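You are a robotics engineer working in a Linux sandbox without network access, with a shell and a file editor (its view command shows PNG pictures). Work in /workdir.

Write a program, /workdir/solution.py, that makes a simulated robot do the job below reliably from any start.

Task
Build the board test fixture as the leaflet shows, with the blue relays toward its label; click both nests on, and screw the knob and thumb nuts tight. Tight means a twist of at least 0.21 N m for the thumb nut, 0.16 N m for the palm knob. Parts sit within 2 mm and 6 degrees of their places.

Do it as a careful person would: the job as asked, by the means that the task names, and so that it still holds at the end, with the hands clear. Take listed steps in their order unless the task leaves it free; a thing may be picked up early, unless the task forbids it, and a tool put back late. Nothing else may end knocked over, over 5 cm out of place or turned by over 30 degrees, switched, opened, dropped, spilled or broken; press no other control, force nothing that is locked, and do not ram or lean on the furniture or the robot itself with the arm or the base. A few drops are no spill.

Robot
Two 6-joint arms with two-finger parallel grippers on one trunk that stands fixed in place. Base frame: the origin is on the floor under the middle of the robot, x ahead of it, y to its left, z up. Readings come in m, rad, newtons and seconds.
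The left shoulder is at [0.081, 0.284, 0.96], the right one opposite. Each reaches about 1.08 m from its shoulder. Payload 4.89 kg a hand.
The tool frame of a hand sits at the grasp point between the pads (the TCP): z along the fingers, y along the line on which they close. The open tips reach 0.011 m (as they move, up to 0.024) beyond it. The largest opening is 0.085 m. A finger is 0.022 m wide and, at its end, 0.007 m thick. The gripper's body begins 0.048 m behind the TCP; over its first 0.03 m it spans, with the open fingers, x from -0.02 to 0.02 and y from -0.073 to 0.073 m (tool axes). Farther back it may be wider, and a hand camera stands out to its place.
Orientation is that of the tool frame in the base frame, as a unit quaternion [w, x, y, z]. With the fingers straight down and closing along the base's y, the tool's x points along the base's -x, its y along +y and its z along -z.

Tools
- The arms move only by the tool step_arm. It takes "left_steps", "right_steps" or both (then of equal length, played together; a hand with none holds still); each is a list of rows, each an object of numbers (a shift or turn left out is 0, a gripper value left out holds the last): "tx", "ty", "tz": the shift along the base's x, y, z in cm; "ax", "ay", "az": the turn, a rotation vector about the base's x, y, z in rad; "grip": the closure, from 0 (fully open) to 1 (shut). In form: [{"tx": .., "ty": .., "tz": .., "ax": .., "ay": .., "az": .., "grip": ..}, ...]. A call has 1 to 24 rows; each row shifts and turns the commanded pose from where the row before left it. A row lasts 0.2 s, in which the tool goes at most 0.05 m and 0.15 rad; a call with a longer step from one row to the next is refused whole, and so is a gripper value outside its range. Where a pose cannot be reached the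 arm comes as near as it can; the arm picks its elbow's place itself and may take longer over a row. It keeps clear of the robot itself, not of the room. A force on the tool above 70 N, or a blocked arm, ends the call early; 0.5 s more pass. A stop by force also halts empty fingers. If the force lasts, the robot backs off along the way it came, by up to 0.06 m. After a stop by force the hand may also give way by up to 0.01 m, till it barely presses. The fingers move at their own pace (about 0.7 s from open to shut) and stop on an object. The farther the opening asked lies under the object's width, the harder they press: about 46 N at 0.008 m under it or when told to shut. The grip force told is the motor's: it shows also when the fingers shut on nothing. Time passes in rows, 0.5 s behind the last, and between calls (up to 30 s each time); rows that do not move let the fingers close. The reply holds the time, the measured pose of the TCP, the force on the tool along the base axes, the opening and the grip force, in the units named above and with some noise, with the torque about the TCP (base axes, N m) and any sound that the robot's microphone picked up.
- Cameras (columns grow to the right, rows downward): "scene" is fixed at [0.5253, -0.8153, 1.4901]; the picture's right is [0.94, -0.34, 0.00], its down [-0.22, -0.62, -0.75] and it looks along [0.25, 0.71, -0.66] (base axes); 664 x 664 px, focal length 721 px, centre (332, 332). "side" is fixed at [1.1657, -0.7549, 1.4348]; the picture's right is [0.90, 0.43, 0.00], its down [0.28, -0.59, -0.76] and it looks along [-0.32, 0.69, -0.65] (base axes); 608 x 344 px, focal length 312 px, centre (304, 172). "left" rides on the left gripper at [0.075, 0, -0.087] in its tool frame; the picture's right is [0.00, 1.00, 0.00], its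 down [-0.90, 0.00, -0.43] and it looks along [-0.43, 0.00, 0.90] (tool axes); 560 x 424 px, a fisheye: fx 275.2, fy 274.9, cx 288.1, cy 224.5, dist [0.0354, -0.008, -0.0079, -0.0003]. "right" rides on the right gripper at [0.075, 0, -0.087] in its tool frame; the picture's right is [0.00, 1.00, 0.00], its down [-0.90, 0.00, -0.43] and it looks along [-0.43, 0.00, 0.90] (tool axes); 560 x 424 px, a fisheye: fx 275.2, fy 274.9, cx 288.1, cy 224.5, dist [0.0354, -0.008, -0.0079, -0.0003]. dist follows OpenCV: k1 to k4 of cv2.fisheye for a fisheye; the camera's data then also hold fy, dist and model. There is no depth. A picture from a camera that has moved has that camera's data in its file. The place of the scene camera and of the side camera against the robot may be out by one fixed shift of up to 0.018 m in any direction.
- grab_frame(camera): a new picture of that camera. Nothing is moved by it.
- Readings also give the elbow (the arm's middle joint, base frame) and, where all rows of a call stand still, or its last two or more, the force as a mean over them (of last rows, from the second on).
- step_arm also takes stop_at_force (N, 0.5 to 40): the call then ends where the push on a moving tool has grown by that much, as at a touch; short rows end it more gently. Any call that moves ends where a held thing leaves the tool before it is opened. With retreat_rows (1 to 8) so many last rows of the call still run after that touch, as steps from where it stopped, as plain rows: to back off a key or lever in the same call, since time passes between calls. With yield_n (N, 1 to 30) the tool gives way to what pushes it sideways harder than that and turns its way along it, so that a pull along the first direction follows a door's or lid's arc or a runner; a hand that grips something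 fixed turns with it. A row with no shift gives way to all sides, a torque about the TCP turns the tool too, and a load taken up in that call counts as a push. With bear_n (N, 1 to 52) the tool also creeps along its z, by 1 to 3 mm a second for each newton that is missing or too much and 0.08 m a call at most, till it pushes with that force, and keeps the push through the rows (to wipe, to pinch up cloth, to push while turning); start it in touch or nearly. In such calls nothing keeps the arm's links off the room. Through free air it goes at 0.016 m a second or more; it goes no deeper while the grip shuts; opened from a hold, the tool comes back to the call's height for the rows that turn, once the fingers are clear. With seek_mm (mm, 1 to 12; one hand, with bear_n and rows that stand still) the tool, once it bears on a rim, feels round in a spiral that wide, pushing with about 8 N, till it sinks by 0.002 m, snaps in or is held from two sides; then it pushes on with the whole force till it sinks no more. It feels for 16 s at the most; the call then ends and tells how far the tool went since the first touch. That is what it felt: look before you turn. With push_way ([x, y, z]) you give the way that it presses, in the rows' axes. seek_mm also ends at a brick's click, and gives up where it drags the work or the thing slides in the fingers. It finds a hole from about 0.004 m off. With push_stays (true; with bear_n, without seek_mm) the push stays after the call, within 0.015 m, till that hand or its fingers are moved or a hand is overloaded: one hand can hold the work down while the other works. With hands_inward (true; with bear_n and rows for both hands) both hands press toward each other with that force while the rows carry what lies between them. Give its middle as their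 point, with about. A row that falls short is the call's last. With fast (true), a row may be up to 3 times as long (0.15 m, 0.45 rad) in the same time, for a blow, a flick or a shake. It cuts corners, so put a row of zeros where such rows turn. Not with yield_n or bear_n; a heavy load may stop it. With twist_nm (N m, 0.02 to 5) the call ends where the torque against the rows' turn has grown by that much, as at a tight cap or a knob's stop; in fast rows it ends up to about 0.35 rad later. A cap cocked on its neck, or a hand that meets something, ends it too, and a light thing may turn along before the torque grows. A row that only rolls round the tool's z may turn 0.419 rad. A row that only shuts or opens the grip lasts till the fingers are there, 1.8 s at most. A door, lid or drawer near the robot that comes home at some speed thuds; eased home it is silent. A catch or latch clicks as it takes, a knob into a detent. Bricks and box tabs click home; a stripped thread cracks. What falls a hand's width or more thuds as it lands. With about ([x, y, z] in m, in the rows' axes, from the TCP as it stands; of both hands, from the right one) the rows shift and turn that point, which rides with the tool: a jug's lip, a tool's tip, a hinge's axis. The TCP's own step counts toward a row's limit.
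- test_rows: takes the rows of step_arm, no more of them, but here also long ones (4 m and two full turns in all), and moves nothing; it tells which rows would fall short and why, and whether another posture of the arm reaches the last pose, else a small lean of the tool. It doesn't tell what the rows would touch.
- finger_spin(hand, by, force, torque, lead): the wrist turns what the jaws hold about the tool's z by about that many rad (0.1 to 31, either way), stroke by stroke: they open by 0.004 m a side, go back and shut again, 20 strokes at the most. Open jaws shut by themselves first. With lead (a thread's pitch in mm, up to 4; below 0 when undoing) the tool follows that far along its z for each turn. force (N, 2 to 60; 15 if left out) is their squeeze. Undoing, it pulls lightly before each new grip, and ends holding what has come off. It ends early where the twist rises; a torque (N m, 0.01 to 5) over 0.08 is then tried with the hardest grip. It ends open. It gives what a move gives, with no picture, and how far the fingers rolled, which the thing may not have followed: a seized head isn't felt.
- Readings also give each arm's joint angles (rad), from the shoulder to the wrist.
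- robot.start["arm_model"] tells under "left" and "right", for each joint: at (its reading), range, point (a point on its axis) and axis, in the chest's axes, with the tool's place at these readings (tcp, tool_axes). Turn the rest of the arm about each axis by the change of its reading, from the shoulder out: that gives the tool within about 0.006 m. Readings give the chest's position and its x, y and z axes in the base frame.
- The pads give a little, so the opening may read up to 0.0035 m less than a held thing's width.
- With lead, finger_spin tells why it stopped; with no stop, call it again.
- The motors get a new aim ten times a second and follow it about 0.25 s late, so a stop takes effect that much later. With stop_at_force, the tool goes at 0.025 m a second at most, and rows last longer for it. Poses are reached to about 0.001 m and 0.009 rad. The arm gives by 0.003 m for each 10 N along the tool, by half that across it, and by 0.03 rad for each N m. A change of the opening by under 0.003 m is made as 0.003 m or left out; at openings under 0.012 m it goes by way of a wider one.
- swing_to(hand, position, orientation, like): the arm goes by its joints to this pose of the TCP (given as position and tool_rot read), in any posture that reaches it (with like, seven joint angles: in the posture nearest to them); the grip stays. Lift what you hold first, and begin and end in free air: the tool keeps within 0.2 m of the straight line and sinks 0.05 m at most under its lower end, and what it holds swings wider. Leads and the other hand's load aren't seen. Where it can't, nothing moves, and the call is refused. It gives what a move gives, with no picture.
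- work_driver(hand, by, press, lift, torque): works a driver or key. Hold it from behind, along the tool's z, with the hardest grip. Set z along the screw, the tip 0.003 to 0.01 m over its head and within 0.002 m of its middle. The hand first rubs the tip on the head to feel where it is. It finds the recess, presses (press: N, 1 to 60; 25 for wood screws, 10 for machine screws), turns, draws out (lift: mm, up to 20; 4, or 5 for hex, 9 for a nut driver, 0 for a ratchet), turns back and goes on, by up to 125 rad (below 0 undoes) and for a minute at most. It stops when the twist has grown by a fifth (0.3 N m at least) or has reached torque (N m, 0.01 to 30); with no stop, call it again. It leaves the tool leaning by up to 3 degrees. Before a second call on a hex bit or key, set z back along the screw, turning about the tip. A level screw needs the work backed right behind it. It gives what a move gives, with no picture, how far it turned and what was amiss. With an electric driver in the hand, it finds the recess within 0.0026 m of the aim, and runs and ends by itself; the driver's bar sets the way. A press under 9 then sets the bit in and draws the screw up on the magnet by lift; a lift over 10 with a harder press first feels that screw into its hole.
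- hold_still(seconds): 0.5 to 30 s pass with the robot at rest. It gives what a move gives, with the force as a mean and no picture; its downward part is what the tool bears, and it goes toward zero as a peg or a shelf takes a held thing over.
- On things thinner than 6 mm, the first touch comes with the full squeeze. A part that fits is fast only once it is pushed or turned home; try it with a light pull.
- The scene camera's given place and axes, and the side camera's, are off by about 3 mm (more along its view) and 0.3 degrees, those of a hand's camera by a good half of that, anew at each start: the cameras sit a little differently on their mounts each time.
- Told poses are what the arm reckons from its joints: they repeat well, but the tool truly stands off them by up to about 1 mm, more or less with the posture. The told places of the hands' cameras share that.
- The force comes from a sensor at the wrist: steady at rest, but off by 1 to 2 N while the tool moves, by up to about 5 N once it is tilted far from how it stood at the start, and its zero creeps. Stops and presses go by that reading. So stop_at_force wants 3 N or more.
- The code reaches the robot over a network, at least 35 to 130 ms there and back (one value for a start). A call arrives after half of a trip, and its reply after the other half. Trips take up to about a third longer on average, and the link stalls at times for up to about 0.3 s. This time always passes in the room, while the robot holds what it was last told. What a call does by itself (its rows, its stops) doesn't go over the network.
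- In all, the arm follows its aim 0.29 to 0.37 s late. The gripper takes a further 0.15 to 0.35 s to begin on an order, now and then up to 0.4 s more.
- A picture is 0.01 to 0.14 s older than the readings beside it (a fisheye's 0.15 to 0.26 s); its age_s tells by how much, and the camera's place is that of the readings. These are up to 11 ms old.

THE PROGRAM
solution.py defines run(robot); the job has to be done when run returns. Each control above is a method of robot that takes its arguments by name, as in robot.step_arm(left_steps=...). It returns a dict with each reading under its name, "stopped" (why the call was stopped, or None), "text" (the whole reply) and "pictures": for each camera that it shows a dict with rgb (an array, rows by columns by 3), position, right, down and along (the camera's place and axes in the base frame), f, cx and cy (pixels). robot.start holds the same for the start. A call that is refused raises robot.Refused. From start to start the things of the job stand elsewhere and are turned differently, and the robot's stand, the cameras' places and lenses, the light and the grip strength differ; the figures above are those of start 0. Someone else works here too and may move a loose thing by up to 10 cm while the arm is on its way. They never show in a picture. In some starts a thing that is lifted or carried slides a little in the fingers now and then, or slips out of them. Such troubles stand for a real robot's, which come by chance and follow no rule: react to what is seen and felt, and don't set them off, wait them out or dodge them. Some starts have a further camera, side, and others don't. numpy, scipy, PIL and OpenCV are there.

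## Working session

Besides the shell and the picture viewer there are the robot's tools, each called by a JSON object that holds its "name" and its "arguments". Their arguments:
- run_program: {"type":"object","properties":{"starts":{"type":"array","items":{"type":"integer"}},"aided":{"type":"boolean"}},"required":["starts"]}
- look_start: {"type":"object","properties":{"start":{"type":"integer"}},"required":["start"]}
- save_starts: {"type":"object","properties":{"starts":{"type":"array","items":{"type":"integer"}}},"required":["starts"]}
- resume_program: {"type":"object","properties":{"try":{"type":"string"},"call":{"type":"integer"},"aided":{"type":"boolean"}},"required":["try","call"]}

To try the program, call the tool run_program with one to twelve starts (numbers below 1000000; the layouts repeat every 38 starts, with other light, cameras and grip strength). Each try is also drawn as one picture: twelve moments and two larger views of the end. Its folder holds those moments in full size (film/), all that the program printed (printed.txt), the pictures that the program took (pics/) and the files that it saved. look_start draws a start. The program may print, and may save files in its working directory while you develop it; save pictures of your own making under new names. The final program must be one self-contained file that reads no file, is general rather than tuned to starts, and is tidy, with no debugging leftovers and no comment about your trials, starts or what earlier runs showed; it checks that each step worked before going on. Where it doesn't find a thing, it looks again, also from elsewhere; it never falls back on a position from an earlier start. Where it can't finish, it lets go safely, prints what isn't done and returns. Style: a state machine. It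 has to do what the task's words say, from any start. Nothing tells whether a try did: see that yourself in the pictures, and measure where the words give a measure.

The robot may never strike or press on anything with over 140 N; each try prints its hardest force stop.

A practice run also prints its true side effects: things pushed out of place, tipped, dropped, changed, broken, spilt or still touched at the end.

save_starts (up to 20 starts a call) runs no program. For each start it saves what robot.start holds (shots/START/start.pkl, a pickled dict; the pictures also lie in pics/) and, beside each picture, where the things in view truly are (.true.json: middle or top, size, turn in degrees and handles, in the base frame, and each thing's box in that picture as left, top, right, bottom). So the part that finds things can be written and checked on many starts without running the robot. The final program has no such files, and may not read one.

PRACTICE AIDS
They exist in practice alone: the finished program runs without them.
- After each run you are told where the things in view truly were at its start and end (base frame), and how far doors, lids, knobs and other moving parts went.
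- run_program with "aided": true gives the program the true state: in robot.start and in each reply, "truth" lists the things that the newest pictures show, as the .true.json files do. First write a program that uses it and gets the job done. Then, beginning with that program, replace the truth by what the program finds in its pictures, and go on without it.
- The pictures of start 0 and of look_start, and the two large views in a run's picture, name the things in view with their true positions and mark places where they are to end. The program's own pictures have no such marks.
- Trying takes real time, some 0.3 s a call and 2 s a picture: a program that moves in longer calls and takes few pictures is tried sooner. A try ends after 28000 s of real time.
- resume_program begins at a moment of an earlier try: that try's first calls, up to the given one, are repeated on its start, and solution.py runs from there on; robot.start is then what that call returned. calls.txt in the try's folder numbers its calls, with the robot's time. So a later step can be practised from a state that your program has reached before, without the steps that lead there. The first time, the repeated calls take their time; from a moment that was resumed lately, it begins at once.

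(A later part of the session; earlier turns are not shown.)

{"name": "run_program", "arguments": {"starts": [191,192,194,195,197,206,210,211,213,214,215,225], "aided": true}}

```text
start 191: the program ran to its end; ended at 1520 s after 796 calls; force stops 0; side effects: none; picture: runs/035_start191/film.png
truly, at the start (base frame, m): fixture base middle [0.657, -0.067, 0.791], turned 33.0 degrees; relay board middle [0.839, -0.039, 0.748], turned 51.0 degrees; brass pillar middle [0.647, 0.282, 0.768], turned 38.0 degrees; brass pillar middle [0.645, 0.342, 0.746], turned -87.0 degrees; brass pillar middle [0.906, 0.173, 0.76], turned 152.0 degrees; brass pillar middle [0.699, 0.328, 0.76], turned 15.0 degrees; probe plate middle [0.909, -0.282, 0.764], turned -90.0 degrees; press plate middle [0.819, -0.282, 0.769], turned -90.0 degrees; probe block middle [0.579, 0.402, 0.749], turned -114.0 degrees; spring sleeve middle [0.936, 0.313, 0.755], turned -6.0 degrees; presser pin middle [0.95, 0.263, 0.756], turned 31.0 degrees; probe block middle [0.71, 0.079, 0.749], turned -95.0 degrees; spring sleeve middle [0.92, 0.11, 0.755], turned -115.0 degrees; presser pin middle [0.611, 0.1, 0.756], turned -146.0 degrees; board nest middle [0.635, 0.296, 0.745], turned -116.0 degrees; thumb nut middle [0.697, -0.399, 0.747], turned 84.0 degrees
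truly, at the end (base frame, m): fixture base middle [0.657, -0.067, 0.791], turned 32.0 degrees; relay board middle [0.657, -0.067, 0.768], turned 32.0 degrees; brass pillar middle [0.624, -0.111, 0.77], turned 17.0 degrees; brass pillar middle [0.603, -0.079, 0.77], turned -114.0 degrees; brass pillar middle [0.711, -0.055, 0.77], turned 58.0 degrees; brass pillar middle [0.691, -0.023, 0.77], turned -13.0 degrees; probe plate middle [0.657, -0.068, 0.787], turned -148.0 degrees; press plate middle [0.657, -0.068, 0.83], turned -148.0 degrees; probe block middle [0.679, -0.054, 0.79], turned -148.0 degrees; spring sleeve middle [0.72, -0.027, 0.806], turned -35.0 degrees; presser pin middle [0.679, -0.054, 0.823], turned 15.0 degrees; probe block middle [0.636, -0.082, 0.79], turned -148.0 degrees; spring sleeve middle [0.595, -0.107, 0.806], turned -122.0 degrees; presser pin middle [0.635, -0.082, 0.823], turned -154.0 degrees; board nest middle [0.679, -0.054, 0.797], turned -148.0 degrees; thumb nut middle [0.595, -0.107, 0.836], turned -12.0 degrees
The fixture is built.

start 192: the program ran to its end; ended at 1561 s after 820 calls; force stops 0; side effects: none; picture: runs/035_start192/film.png
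truly, at the start (base frame, m): fixture base middle [0.758, -0.072, 0.791], turned -109.0 degrees; relay board middle [0.548, -0.367, 0.753], turned -156.0 degrees; brass pillar middle [0.565, 0.285, 0.76], turned -174.0 degrees; brass pillar middle [0.624, 0.279, 0.751], turned -150.0 degrees; brass pillar middle [0.89, 0.136, 0.76], turned -60.0 degrees; brass pillar middle [0.839, 0.358, 0.76], turned 51.0 degrees; probe plate middle [0.784, -0.31, 0.764], turned -96.0 degrees; press plate middle [0.694, -0.3, 0.769], turned -96.0 degrees; probe block middle [0.873, -0.023, 0.749], turned -52.0 degrees; spring sleeve middle [0.557, 0.389, 0.755], turned 97.0 degrees; presser pin middle [0.87, 0.314, 0.756], turned -89.0 degrees; probe block middle [0.641, 0.165, 0.749], turned 144.0 degrees; spring sleeve middle [0.578, 0.085, 0.755], turned 152.0 degrees; presser pin middle [0.792, 0.084, 0.756], turned -179.0 degrees; board nest middle [0.625, 0.273, 0.745], turned -125.0 degrees; thumb nut middle [0.651, -0.457, 0.747], turned -36.0 degrees
truly, at the end (base frame, m): fixture base middle [0.758, -0.072, 0.791], turned -109.0 degrees; relay board middle [0.758, -0.072, 0.768], turned -109.0 degrees; brass pillar middle [0.793, -0.029, 0.77], turned 115.0 degrees; brass pillar middle [0.759, -0.127, 0.77], turned -40.0 degrees; brass pillar middle [0.757, -0.016, 0.77], turned -35.0 degrees; brass pillar middle [0.723, -0.115, 0.77], turned -5.0 degrees; probe plate middle [0.758, -0.072, 0.787], turned -109.0 degrees; press plate middle [0.758, -0.072, 0.83], turned -109.0 degrees; probe block middle [0.75, -0.097, 0.79], turned 71.0 degrees; spring sleeve middle [0.782, -0.002, 0.806], turned 66.0 degrees; presser pin middle [0.749, -0.097, 0.823], turned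 -156.0 degrees; probe block middle [0.767, -0.047, 0.79], turned -109.0 degrees; spring sleeve middle [0.734, -0.142, 0.806], turned 124.0 degrees; presser pin middle [0.766, -0.048, 0.823], turned 150.0 degrees; board nest middle [0.767, -0.047, 0.797], turned -109.0 degrees; thumb nut middle [0.782, -0.002, 0.836], turned -24.0 degrees
grasp: the sleeve has moved
The fixture is built.

start 194: the program ran to its end; ended at 1591 s after 838 calls; force stops 0; side effects: none; picture: runs/035_start194/film.png
truly, at the start (base frame, m): fixture base middle [0.837, -0.032, 0.791], turned 80.0 degrees; relay board middle [0.691, -0.184, 0.748], turned 106.0 degrees; brass pillar middle [0.718, 0.379, 0.76], turned 111.0 degrees; brass pillar middle [0.984, 0.236, 0.76], turned -152.0 degrees; brass pillar middle [0.786, 0.253, 0.771], turned 42.0 degrees; brass pillar middle [0.703, -0.059, 0.76], turned -55.0 degrees; probe plate middle [0.975, -0.309, 0.764], turned -94.0 degrees; press plate middle [0.886, -0.302, 0.769], turned -94.0 degrees; probe block middle [0.9, 0.385, 0.749], turned 82.0 degrees; spring sleeve middle [0.77, -0.167, 0.755], turned 39.0 degrees; presser pin middle [0.676, 0.249, 0.756], turned -55.0 degrees; probe block middle [0.743, 0.036, 0.749], turned 12.0 degrees; spring sleeve middle [0.739, -0.092, 0.755], turned 80.0 degrees; presser pin middle [0.962, -0.065, 0.756], turned -39.0 degrees; board nest middle [0.782, 0.268, 0.745], turned -53.0 degrees; thumb nut middle [0.738, -0.421, 0.747], turned 29.0 degrees
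truly, at the end (base frame, m): fixture base middle [0.837, -0.032, 0.791], turned 80.0 degrees; relay board middle [0.837, -0.032, 0.768], turned 80.0 degrees; brass pillar middle [0.809, -0.08, 0.77], turned 21.0 degrees; brass pillar middle [0.865, 0.016, 0.77], turned 7.0 degrees; brass pillar middle [0.827, 0.022, 0.77], turned -25.0 degrees; probe plate middle [0.837, -0.032, 0.787], turned -100.0 degrees; press plate middle [0.837, -0.032, 0.83], turned -100.0 degrees; probe block middle [0.842, -0.007, 0.79], turned -101.0 degrees; spring sleeve middle [0.824, -0.105, 0.806], turned 56.0 degrees; presser pin middle [0.833, -0.058, 0.823], turned -57.0 degrees; probe block middle [0.833, -0.058, 0.79], turned 80.0 degrees; spring sleeve middle [0.85, 0.041, 0.806], turned 91.0 degrees; presser pin middle [0.842, -0.007, 0.823], turned -29.0 degrees; board nest middle [0.833, -0.058, 0.797], turned 80.0 degrees; thumb nut middle [0.85, 0.041, 0.836], turned -51.0 degrees; board nest middle [0.842, -0.007, 0.797], turned 79.0 degrees
The fixture is built.

start 195: the program ran to its end; ended at 1532 s after 817 calls; force stops 0; side effects: none; picture: runs/035_start195/film.png
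truly, at the start (base frame, m): fixture base middle [0.721, -0.079, 0.791], turned -168.0 degrees; relay board middle [0.627, -0.25, 0.752], turned 90.0 degrees; brass pillar middle [0.892, 0.295, 0.76], turned 45.0 degrees; brass pillar middle [0.948, 0.101, 0.76], turned 100.0 degrees; brass pillar middle [0.952, -0.055, 0.76], turned -109.0 degrees; brass pillar middle [0.677, 0.315, 0.771], turned -48.0 degrees; probe plate middle [0.829, -0.299, 0.764], turned -77.0 degrees; press plate middle [0.742, -0.319, 0.769], turned -77.0 degrees; probe block middle [0.703, 0.172, 0.749], turned -97.0 degrees; spring sleeve middle [0.925, 0.027, 0.755], turned -159.0 degrees; presser pin middle [0.731, 0.098, 0.756], turned 74.0 degrees; probe block middle [0.79, 0.058, 0.749], turned 174.0 degrees; spring sleeve middle [0.64, 0.175, 0.755], turned -160.0 degrees; presser pin middle [0.691, 0.052, 0.756], turned 7.0 degrees; board nest middle [0.702, 0.307, 0.745], turned -104.0 degrees; thumb nut middle [0.623, -0.479, 0.747], turned -32.0 degrees
truly, at the end (base frame, m): fixture base middle [0.721, -0.079, 0.791], turned -168.0 degrees; relay board middle [0.72, -0.079, 0.768], turned -168.0 degrees; brass pillar middle [0.767, -0.049, 0.77], turned 44.0 degrees; brass pillar middle [0.674, -0.109, 0.77], turned -66.0 degrees; brass pillar middle [0.666, -0.072, 0.77], turned 47.0 degrees; brass pillar middle [0.776, -0.086, 0.77], turned -19.0 degrees; probe plate middle [0.721, -0.079, 0.787], turned 12.0 degrees; press plate middle [0.721, -0.079, 0.83], turned 12.0 degrees; probe block middle [0.696, -0.085, 0.79], turned -168.0 degrees; spring sleeve middle [0.793, -0.063, 0.806], turned -151.0 degrees; presser pin middle [0.695, -0.084, 0.823], turned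 100.0 degrees; probe block middle [0.746, -0.074, 0.79], turned -168.0 degrees; spring sleeve middle [0.648, -0.094, 0.806], turned 176.0 degrees; presser pin middle [0.746, -0.073, 0.823], turned -20.0 degrees; board nest middle [0.746, -0.074, 0.797], turned -168.0 degrees; thumb nut middle [0.793, -0.063, 0.836], turned -128.0 degrees
The fixture is built.

start 197: the program ran to its end; ended at 1749 s after 931 calls; force stops 0; side effects: none; picture: runs/035_start197/film.png
truly, at the start (base frame, m): fixture base middle [0.837, -0.09, 0.791], turned 105.0 degrees; relay board middle [0.65, -0.136, 0.759], turned 121.0 degrees; brass pillar middle [0.908, 0.274, 0.76], turned 134.0 degrees; brass pillar middle [0.727, 0.135, 0.76], turned 62.0 degrees; brass pillar middle [0.936, 0.091, 0.76], turned 15.0 degrees; brass pillar middle [0.603, 0.064, 0.76], turned -78.0 degrees; probe plate middle [0.856, -0.312, 0.764], turned -88.0 degrees; press plate middle [0.766, -0.315, 0.769], turned -88.0 degrees; probe block middle [0.785, 0.055, 0.749], turned -146.0 degrees; spring sleeve middle [0.655, -0.049, 0.755], turned -70.0 degrees; presser pin middle [0.647, 0.335, 0.756], turned 50.0 degrees; probe block middle [0.711, 0.28, 0.749], turned -84.0 degrees; spring sleeve middle [0.66, 0.04, 0.755], turned -53.0 degrees; presser pin middle [0.774, 0.384, 0.756], turned -130.0 degrees; board nest middle [0.592, 0.24, 0.745], turned 75.0 degrees; thumb nut middle [0.633, -0.118, 0.749], turned -113.0 degrees
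truly, at the end (base frame, m): fixture base middle [0.837, -0.09, 0.791], turned 105.0 degrees; relay board middle [0.837, -0.09, 0.768], turned 105.0 degrees; brass pillar middle [0.842, -0.035, 0.77], turned 89.0 degrees; brass pillar middle [0.832, -0.145, 0.77], turned -3.0 degrees; brass pillar middle [0.805, -0.045, 0.77], turned 81.0 degrees; brass pillar middle [0.869, -0.136, 0.77], turned -40.0 degrees; probe plate middle [0.837, -0.091, 0.787], turned -75.0 degrees; press plate middle [0.837, -0.091, 0.83], turned -75.0 degrees; probe block middle [0.844, -0.115, 0.79], turned 105.0 degrees; spring sleeve middle [0.818, -0.019, 0.806], turned -54.0 degrees; presser pin middle [0.83, -0.065, 0.823], turned 30.0 degrees; probe block middle [0.831, -0.066, 0.79], turned 105.0 degrees; spring sleeve middle [0.856, -0.162, 0.806], turned -61.0 degrees; presser pin middle [0.844, -0.116, 0.823], turned 25.0 degrees; board nest middle [0.83, -0.065, 0.796], turned 105.0 degrees; thumb nut middle [0.856, -0.162, 0.836], turned 87.0 degrees
grasp: the probe plate slipped out
carry: the probe block slipped out
The fixture is built.

start 206: the program ran to its end; ended at 1548 s after 837 calls; force stops 0; side effects: none; picture: runs/035_start206/film.png
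truly, at the start (base frame, m): fixture base middle [0.659, -0.088, 0.791], turned 93.0 degrees; relay board middle [0.564, -0.235, 0.748], turned -93.0 degrees; brass pillar middle [0.881, 0.107, 0.76], turned 110.0 degrees; brass pillar middle [0.593, 0.056, 0.76], turned -120.0 degrees; brass pillar middle [0.816, 0.221, 0.771], turned -147.0 degrees; brass pillar middle [0.58, 0.28, 0.76], turned 156.0 degrees; probe plate middle [0.873, -0.364, 0.764], turned -93.0 degrees; press plate middle [0.783, -0.358, 0.769], turned -93.0 degrees; probe block middle [0.787, 0.086, 0.749], turned -112.0 degrees; spring sleeve middle [0.746, -0.064, 0.755], turned -123.0 degrees; presser pin middle [0.629, 0.276, 0.756], turned -13.0 degrees; probe block middle [0.769, 0.0, 0.749], turned -141.0 degrees; spring sleeve middle [0.895, 0.045, 0.755], turned 2.0 degrees; presser pin middle [0.647, 0.083, 0.756], turned 81.0 degrees; board nest middle [0.684, 0.17, 0.745], turned 113.0 degrees; thumb nut middle [0.786, -0.523, 0.747], turned 57.0 degrees
truly, at the end (base frame, m): fixture base middle [0.659, -0.088, 0.791], turned 93.0 degrees; relay board middle [0.659, -0.088, 0.768], turned 93.0 degrees; brass pillar middle [0.642, -0.141, 0.77], turned 78.0 degrees; brass pillar middle [0.637, -0.037, 0.77], turned -170.0 degrees; probe plate middle [0.659, -0.088, 0.787], turned 93.0 degrees; press plate middle [0.658, -0.088, 0.83], turned 93.0 degrees; probe block middle [0.658, -0.062, 0.79], turned -87.0 degrees; spring sleeve middle [0.663, -0.162, 0.806], turned -117.0 degrees; presser pin middle [0.657, -0.062, 0.823], turned -63.0 degrees; probe block middle [0.66, -0.114, 0.79], turned -87.0 degrees; spring sleeve middle [0.655, -0.014, 0.806], turned -5.0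 degrees; presser pin middle [0.66, -0.114, 0.823], turned 77.0 degrees; board nest middle [0.66, -0.114, 0.797], turned 93.0 degrees; thumb nut middle [0.655, -0.014, 0.836], turned 9.0 degrees; board nest middle [0.657, -0.062, 0.797], turned 93.0 degrees; thumb nut middle [0.663, -0.162, 0.836], turned -20.0 degrees
grasp: the probe block has moved
The fixture is built.

start 210: the program ran to its end; ended at 1497 s after 828 calls; force stops 0; side effects: none; picture: runs/035_start210/film.png
truly, at the start (base frame, m): fixture base middle [0.617, -0.394, 0.791], turned 61.0 degrees; relay board middle [0.419, -0.457, 0.76], turned 10.0 degrees; brass pillar middle [0.862, -0.054, 0.76], turned 13.0 degrees; brass pillar middle [0.833, -0.42, 0.76], turned -34.0 degrees; brass pillar middle [0.682, -0.133, 0.76], turned 112.0 degrees; brass pillar middle [0.61, -0.562, 0.76], turned -60.0 degrees; probe plate middle [0.553, -0.696, 0.764], turned -130.0 degrees; press plate middle [0.485, -0.638, 0.769], turned -130.0 degrees; probe block middle [0.883, -0.004, 0.749], turned -60.0 degrees; spring sleeve middle [0.719, -0.285, 0.755], turned 156.0 degrees; presser pin middle [0.991, -0.272, 0.756], turned 23.0 degrees; probe block middle [1.013, -0.404, 0.749], turned -40.0 degrees; spring sleeve middle [0.81, -0.07, 0.755], turned 114.0 degrees; presser pin middle [0.893, -0.418, 0.756], turned 109.0 degrees; board nest middle [0.759, -0.122, 0.745], turned 46.0 degrees; thumb nut middle [0.407, -0.473, 0.749], turned -102.0 degrees
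truly, at the end (base frame, m): fixture base middle [0.617, -0.394, 0.791], turned 61.0 degrees; relay board middle [0.617, -0.394, 0.768], turned 61.0 degrees; brass pillar middle [0.608, -0.448, 0.77], turned 16.0 degrees; brass pillar middle [0.575, -0.43, 0.77], turned -91.0 degrees; brass pillar middle [0.659, -0.357, 0.77], turned 24.0 degrees; brass pillar middle [0.626, -0.339, 0.77], turned -21.0 degrees; probe plate middle [0.617, -0.394, 0.787], turned 61.0 degrees; press plate middle [0.617, -0.393, 0.83], turned 61.0 degrees; probe block middle [0.605, -0.417, 0.79], turned -119.0 degrees; spring sleeve middle [0.58, -0.458, 0.806], turned 143.0 degrees; presser pin middle [0.604, -0.416, 0.823], turned 25.0 degrees; probe block middle [0.63, -0.371, 0.79], turned -119.0 degrees; spring sleeve middle [0.653, -0.329, 0.806], turned 99.0 degrees; presser pin middle [0.629, -0.371, 0.823], turned 150.0 degrees; board nest middle [0.604, -0.416, 0.796], turned 61.0 degrees; thumb nut middle [0.581, -0.458, 0.836], turned -130.0 degrees
The fixture is built.

start 211: the program ran to its end; ended at 1510 s after 830 calls; force stops 0; side effects: none; picture: runs/035_start211/film.png
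truly, at the start (base frame, m): fixture base middle [0.665, -0.259, 0.791], turned -64.0 degrees; relay board middle [0.502, -0.745, 0.748], turned -94.0 degrees; brass pillar middle [0.844, -0.337, 0.771], turned 55.0 degrees; brass pillar middle [0.732, -0.449, 0.76], turned 141.0 degrees; brass pillar middle [0.829, -0.042, 0.76], turned 68.0 degrees; brass pillar middle [1.024, -0.321, 0.76], turned -128.0 degrees; probe plate middle [0.589, -0.597, 0.764], turned -142.0 degrees; press plate middle [0.534, -0.526, 0.769], turned -142.0 degrees; probe block middle [0.783, -0.156, 0.749], turned 75.0 degrees; spring sleeve middle [1.033, -0.233, 0.755], turned -31.0 degrees; presser pin middle [0.949, 0.002, 0.756], turned 173.0 degrees; probe block middle [0.809, -0.426, 0.749], turned -164.0 degrees; spring sleeve middle [0.795, -0.098, 0.755], turned 167.0 degrees; presser pin middle [0.972, -0.367, 0.756], turned 162.0 degrees; board nest middle [0.858, -0.344, 0.745], turned 135.0 degrees; thumb nut middle [0.376, -0.583, 0.747], turned -166.0 degrees
truly, at the end (base frame, m): fixture base middle [0.665, -0.259, 0.791], turned -64.0 degrees; relay board middle [0.665, -0.26, 0.768], turned -64.0 degrees; brass pillar middle [0.705, -0.298, 0.77], turned 130.0 degrees; brass pillar middle [0.671, -0.314, 0.77], turned 139.0 degrees; brass pillar middle [0.626, -0.221, 0.77], turned 131.0 degrees; brass pillar middle [0.66, -0.205, 0.77], turned 10.0 degrees; probe plate middle [0.666, -0.259, 0.787], turned 115.0 degrees; press plate middle [0.665, -0.26, 0.83], turned 116.0 degrees; probe block middle [0.654, -0.236, 0.79], turned -65.0 degrees; spring sleeve middle [0.697, -0.326, 0.806], turned 110.0 degrees; presser pin middle [0.654, -0.237, 0.823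], turned 142.0 degrees; probe block middle [0.677, -0.283, 0.79], turned 116.0 degrees; spring sleeve middle [0.633, -0.193, 0.806], turned 169.0 degrees; presser pin middle [0.676, -0.283, 0.823], turned 100.0 degrees; board nest middle [0.677, -0.283, 0.797], turned 116.0 degrees; thumb nut middle [0.697, -0.326, 0.836], turned -129.0 degrees
grasp: the fingers missed the nest
grasp: the right hand was held up
grasp: the right hand was held up
The fixture is built.

start 213: the program ran to its end; ended at 1488 s after 789 calls; force stops 0; side effects: none; picture: runs/035_start213/film.png
truly, at the start (base frame, m): fixture base middle [0.599, -0.299, 0.791], turned -97.0 degrees; relay board middle [0.383, -0.702, 0.748], turned -111.0 degrees; brass pillar middle [0.808, -0.078, 0.76], turned 134.0 degrees; brass pillar middle [0.875, -0.031, 0.771], turned 73.0 degrees; brass pillar middle [0.649, -0.146, 0.76], turned 143.0 degrees; brass pillar middle [0.807, -0.278, 0.76], turned -100.0 degrees; probe plate middle [0.625, -0.638, 0.764], turned -126.0 degrees; press plate middle [0.552, -0.585, 0.769], turned -126.0 degrees; probe block middle [0.983, 0.037, 0.749], turned 142.0 degrees; spring sleeve middle [0.88, -0.503, 0.755], turned -89.0 degrees; presser pin middle [0.84, -0.181, 0.756], turned 84.0 degrees; probe block middle [0.941, -0.08, 0.749], turned -144.0 degrees; spring sleeve middle [0.85, -0.111, 0.755], turned 80.0 degrees; presser pin middle [0.991, -0.015, 0.756], turned 118.0 degrees; board nest middle [0.869, -0.046, 0.745], turned -135.0 degrees; thumb nut middle [0.431, -0.434, 0.747], turned -36.0 degrees
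truly, at the end (base frame, m): fixture base middle [0.599, -0.299, 0.791], turned -98.0 degrees; relay board middle [0.599, -0.299, 0.768], turned -98.0 degrees; brass pillar middle [0.611, -0.353, 0.77], turned 156.0 degrees; brass pillar middle [0.573, -0.348, 0.77], turned 22.0 degrees; brass pillar middle [0.625, -0.25, 0.77], turned 127.0 degrees; brass pillar middle [0.587, -0.245, 0.77], turned -84.0 degrees; probe plate middle [0.599, -0.299, 0.787], turned -98.0 degrees; press plate middle [0.599, -0.299, 0.83], turned -98.0 degrees; probe block middle [0.596, -0.325, 0.79], turned 82.0 degrees; spring sleeve middle [0.589, -0.372, 0.806], turned -77.0 degrees; presser pin middle [0.603, -0.273, 0.823], turned 134.0 degrees; probe block middle [0.603, -0.274, 0.79], turned -98.0 degrees; spring sleeve middle [0.609, -0.225, 0.806], turned 76.0 degrees; presser pin middle [0.596, -0.325, 0.823], turned -168.0 degrees; board nest middle [0.603, -0.273, 0.797], turned -98.0 degrees; thumb nut middle [0.609, -0.225, 0.836], turned -32.0 degrees
The fixture is built.

start 214: the program ran to its end; ended at 1652 s after 877 calls; force stops 0; side effects: none; picture: runs/035_start214/film.png
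truly, at the start (base frame, m): fixture base middle [0.69, 0.081, 0.791], turned 9.0 degrees; relay board middle [0.618, -0.187, 0.748], turned -82.0 degrees; brass pillar middle [0.819, 0.21, 0.76], turned -24.0 degrees; brass pillar middle [0.951, 0.238, 0.76], turned 127.0 degrees; brass pillar middle [1.001, 0.15, 0.76], turned -115.0 degrees; brass pillar middle [0.745, 0.355, 0.746], turned 79.0 degrees; probe plate middle [0.896, -0.2, 0.764], turned -93.0 degrees; press plate middle [0.806, -0.194, 0.769], turned -93.0 degrees; probe block middle [0.793, 0.477, 0.749], turned -60.0 degrees; spring sleeve middle [0.893, 0.161, 0.755], turned 43.0 degrees; presser pin middle [0.95, 0.391, 0.756], turned 109.0 degrees; probe block middle [0.687, 0.483, 0.749], turned 63.0 degrees; spring sleeve middle [0.896, 0.066, 0.755], turned -104.0 degrees; presser pin middle [0.819, 0.164, 0.756], turned 151.0 degrees; board nest middle [0.709, 0.248, 0.745], turned -34.0 degrees; thumb nut middle [0.931, -0.351, 0.747], turned 67.0 degrees
truly, at the end (base frame, m): fixture base middle [0.69, 0.081, 0.791], turned 9.0 degrees; relay board middle [0.69, 0.081, 0.768], turned 9.0 degrees; brass pillar middle [0.744, 0.07, 0.77], turned 11.0 degrees; brass pillar middle [0.738, 0.108, 0.77], turned 113.0 degrees; brass pillar middle [0.642, 0.054, 0.77], turned 100.0 degrees; probe plate middle [0.69, 0.081, 0.787], turned -171.0 degrees; press plate middle [0.69, 0.081, 0.83], turned -171.0 degrees; probe block middle [0.664, 0.077, 0.79], turned 9.0 degrees; spring sleeve middle [0.617, 0.069, 0.805], turned 31.0 degrees; presser pin middle [0.664, 0.077, 0.822], turned 81.0 degrees; probe block middle [0.716, 0.085, 0.79], turned 9.0 degrees; spring sleeve middle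 [0.763, 0.092, 0.806], turned -131.0 degrees; presser pin middle [0.715, 0.085, 0.823], turned 110.0 degrees; board nest middle [0.715, 0.085, 0.796], turned 9.0 degrees; thumb nut middle [0.763, 0.093, 0.836], turned 107.0 degrees; board nest middle [0.664, 0.077, 0.796], turned -171.0 degrees
grasp: the nest slipped out
grasp: the nest has moved
The fixture is built.

start 215: the program ran to its end; ended at 1747 s after 888 calls; force stops 0; side effects: none; picture: runs/035_start215/film.png
truly, at the start (base frame, m): fixture base middle [0.875, -0.05, 0.791], turned -90.0 degrees; relay board middle [0.943, -0.563, 0.748], turned 57.0 degrees; brass pillar middle [0.771, 0.436, 0.76], turned -79.0 degrees; brass pillar middle [0.953, 0.067, 0.76], turned 118.0 degrees; brass pillar middle [0.729, -0.049, 0.76], turned 124.0 degrees; brass pillar middle [0.762, -0.07, 0.76], turned -91.0 degrees; probe plate middle [0.982, -0.335, 0.764], turned -89.0 degrees; press plate middle [0.892, -0.337, 0.769], turned -89.0 degrees; probe block middle [0.691, 0.315, 0.749], turned 45.0 degrees; spring sleeve middle [0.669, -0.197, 0.755], turned 29.0 degrees; presser pin middle [0.782, 0.244, 0.756], turned -51.0 degrees; probe block middle [0.965, -0.128, 0.749], turned 105.0 degrees; spring sleeve middle [0.904, 0.079, 0.755], turned 99.0 degrees; presser pin middle [0.988, 0.012, 0.756], turned 5.0 degrees; board nest middle [0.733, 0.017, 0.745], turned 0.0 degrees; thumb nut middle [0.924, -0.523, 0.747], turned -68.0 degrees
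truly, at the end (base frame, m): fixture base middle [0.875, -0.05, 0.791], turned -90.0 degrees; relay board middle [0.875, -0.05, 0.768], turned -90.0 degrees; brass pillar middle [0.856, 0.002, 0.77], turned -135.0 degrees; brass pillar middle [0.856, -0.102, 0.77], turned 119.0 degrees; probe plate middle [0.875, -0.05, 0.787], turned -90.0 degrees; press plate middle [0.875, -0.05, 0.83], turned -90.0 degrees; probe block middle [0.875, -0.024, 0.79], turned 90.0 degrees; spring sleeve middle [0.875, -0.124, 0.806], turned 38.0 degrees; presser pin middle [0.875, -0.024, 0.823], turned -63.0 degrees; probe block middle [0.875, -0.076, 0.79], turned 90.0 degrees; spring sleeve middle [0.875, 0.024, 0.806], turned 58.0 degrees; presser pin middle [0.875, -0.076, 0.823], turned 23.0 degrees; board nest middle [0.875, -0.076, 0.796], turned 89.0 degrees; thumb nut middle [0.875, 0.024, 0.836], turned -37.0 degrees; board nest middle [0.875, -0.024, 0.796], turned 90.0 degrees; thumb nut middle [0.875, -0.124, 0.836], turned -69.0 degrees
The fixture is built.

start 225: the program ran to its end; ended at 1719 s after 909 calls; force stops 0; side effects: none; picture: runs/035_start225/film.png
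truly, at the start (base frame, m): fixture base middle [0.857, 0.039, 0.791], turned 28.0 degrees; relay board middle [0.645, -0.17, 0.752], turned -43.0 degrees; brass pillar middle [0.873, 0.357, 0.76], turned -31.0 degrees; brass pillar middle [0.689, 0.213, 0.746], turned -175.0 degrees; brass pillar middle [0.829, 0.39, 0.76], turned -104.0 degrees; brass pillar middle [0.864, 0.412, 0.76], turned 42.0 degrees; probe plate middle [0.885, -0.165, 0.764], turned -65.0 degrees; press plate middle [0.804, -0.203, 0.769], turned -65.0 degrees; probe block middle [0.664, 0.047, 0.749], turned -148.0 degrees; spring sleeve middle [0.601, 0.233, 0.755], turned -91.0 degrees; presser pin middle [1.025, 0.262, 0.756], turned 45.0 degrees; probe block middle [0.659, 0.004, 0.749], turned 93.0 degrees; spring sleeve middle [0.603, 0.065, 0.755], turned 60.0 degrees; presser pin middle [0.758, 0.413, 0.756], turned 160.0 degrees; board nest middle [0.688, 0.171, 0.745], turned 86.0 degrees; thumb nut middle [0.783, -0.475, 0.747], turned 149.0 degrees
truly, at the end (base frame, m): fixture base middle [0.857, 0.039, 0.791], turned 28.0 degrees; relay board middle [0.857, 0.039, 0.768], turned 28.0 degrees; brass pillar middle [0.912, 0.047, 0.77], turned 118.0 degrees; brass pillar middle [0.82, -0.003, 0.77], turned -137.0 degrees; probe plate middle [0.857, 0.039, 0.787], turned 28.0 degrees; press plate middle [0.857, 0.039, 0.83], turned 28.0 degrees; probe block middle [0.835, 0.026, 0.79], turned -151.0 degrees; spring sleeve middle [0.792, 0.004, 0.806], turned -96.0 degrees; presser pin middle [0.88, 0.052, 0.823], turned 34.0 degrees; probe block middle [0.88, 0.051, 0.79], turned -151.0 degrees; spring sleeve middle [0.922, 0.074, 0.806], turned 44.0 degrees; presser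 pin middle [0.835, 0.027, 0.823], turned 138.0 degrees; board nest middle [0.835, 0.026, 0.796], turned -151.0 degrees; thumb nut middle [0.922, 0.074, 0.836], turned 81.0 degrees; board nest middle [0.88, 0.051, 0.796], turned 29.0 degrees; thumb nut middle [0.792, 0.004, 0.836], turned 101.0 degrees
The fixture is built.
```

```bash
cd /workdir; for d in runs/035_*; do echo == $d; grep "  turn" $d/log.txt | grep -E "PROBE|slacken" | cut -c1-120; done
```

```text
== runs/035_start191
[752]   turn PROBE knob L0 n0 <-20 <-28 <-26 <-19 <0 <-11 <-5 <-1 <-1 4 9 13 16 24 24 31 29 81
[773]   turn PROBE nut L0 n-6 <-37 <-27 <-17 <-1 <0 <18 <-25 <-48 40 67
[796]   turn PROBE nut L0 n-7 <-44 <-35 <-29 <-24 <-9 <-5 <23 <-8 <-47 40 48
== runs/035_start192
[783]   turn PROBE knob L0 n1 <-27 <-21 <-18 <-12 <-10 <-3 <-3 <-2 3 4 6 12 19 21 26 30 32 66
[803]   turn PROBE nut L0 n4 <-46 17 6 -6 -26 47
[820]   turn PROBE nut L0 n0 <-28 <-47 42 57
== runs/035_start194
[794]   turn PROBE knob L0 n0 <-28 <-24 <-22 <-18 <-8 <-5 <-1 <0 <2 2 4 3 13 17 27 26 31 62
[812]   turn PROBE nut L0 n-1 <5 <1 <-34 <-51 37 42 65
[838]   turn PROBE nut L0 n-3 <-33 <-26 <-29 <-28 <-22 <-19 <-16 <-15 <-13 25 31 23 34 33 48
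== runs/035_start195
[774]   turn PROBE knob L0 n1 <-31 <-30 <-25 <-16 <-12 <-10 <-5 <-4 <-5 3 4 7 10 16 19 [20]28 58
[794]   turn PROBE nut L0 n-8 <-34 <-35 <-35 <-25 <-18 <0 <-3 <12 <-38 52
[817]   turn PROBE nut L0 n-6 <-36 <-44 <-31 <-30 <-24 <-14 <1 <-29 <-43 42 32 55
== runs/035_start197
[868]   turn PROBE knob L0 n2 <-33 <-30 <-22 <-21 <-16 <-12 <-6 <-6 <-5 0 2 5 11 17 20 [20]29 26 46
[892]   turn PROBE nut L0 n-5 <-2 <5 <-37 <-35 <-33 <-30 <-29 <-28 <-24 28 40 19 58
[931]   turn PROBE nut L0 n6 <-27 <-22 <-25 -6 -1 19 22 26 31 25 28 27 -15 14 29 33 36 56
== runs/035_start206
[790]   turn PROBE knob L0 n0 <-28 <-27 <-22 <-17 <-12 <-7 <-1 <-2 <-1 4 6 11 14 18 26 30 32 58
[812]   turn PROBE nut L0 n5 <-46 -13 12 -3 -20 24 61
[837]   turn PROBE nut L0 n-4 <9 <12 <-27 <-37 <-34 <-34 <-29 <-23 <-24 24 35 34 37 45
== runs/035_start210
[781]   turn PROBE knob L0 n0 <-30 <-28 <-23 <-16 <-10 <-9 <-2 <0 <0 4 1 11 14 20 24 29 28 64
[805]   turn PROBE nut L0 n-5 <3 <-8 <-20 <-30 <-27 <-32 <-32 <-25 <-26 28 36 36 49
[828]   turn PROBE nut L0 n-6 <-35 <-29 <-24 <-13 <-13 <-10 <9 <-23 <-40 38 41 50
== runs/035_start211
[785]   turn PROBE knob L0 n0 <-28 <-28 <-19 <-15 <-11 <-7 <-1 <-1 <-2 3 5 9 15 19 25 21 31 45
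[803]   turn PROBE nut L0 n-3 <-9 <9 <21 <-38 <-47 37 52
[830]   turn PROBE nut L0 n-2 <-13 <-6 <27 <-34 <-39 <-44 <-29 <-27 <-30 23 28 35 34 44 39 45
== runs/035_start213
[739]   turn PROBE knob L0 n0 <-30 <-29 <-23 <-19 <-13 <-9 <-5 <-4 <-3 3 3 9 13 18 21 29 31 57
[761]   turn PROBE nut L0 n-6 <-29 <-16 <-1 <-5 <3 <-33 <-44 <-47 22 65
[789]   turn PROBE nut L0 n-1 <-43 <-39 <-42 <-28 <-33 <-31 <-19 <-10 <-15 21 25 28 35 25 32 41 47
== runs/035_start214
[812]   turn PROBE knob L0 n1 <-28 <-21 <-19 <-14 <-7 <-4 <-2 <-2 5 4 10 13 19 24 29 31 32 71
[838]   turn PROBE nut L0 n-4 <-24 <-14 <-11 <7 <-7 <-32 <-39 <-27 <-26 16 35 39 44 46
[877]   turn PROBE nut L0 n5 <-20 <-19 <-18 <-15 8 11 1 10 15 32 34 34 39 -7 21 42 22 50
== runs/035_start215
[827]   turn PROBE knob L0 n1 <-28 <-22 <-18 <-14 <-8 <-4 <-3 <-2 4 3 8 14 16 23 28 29 31 73
[852]   turn PROBE nut L0 n-3 <1 <-28 <-23 <-27 <-21 <-28 <-23 <-18 <-24 32 34 34 32 40 49
[888]   turn PROBE nut L5 n6 <-22 <-20 <-16 15 8 13 15 26 35 33 38 40 27 20 7 5 21 46
== runs/035_start225
[855]   turn PROBE knob L0 n0 <-28 <-26 <-25 <-20 <-15 <-11 <-7 <-3 <-4 2 5 10 14 20 25 27 29 86
[877]   turn PROBE nut L0 n-7 <-16 <-11 <8 <-18 <-38 <-36 <-27 <-28 <-26 14 51
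[909]   turn PROBE nut L10 n3 <-20 <-20 <-18 <-28 <-14 <-22 18 22 27 20 16 36 35 25 32 21 40 76
```

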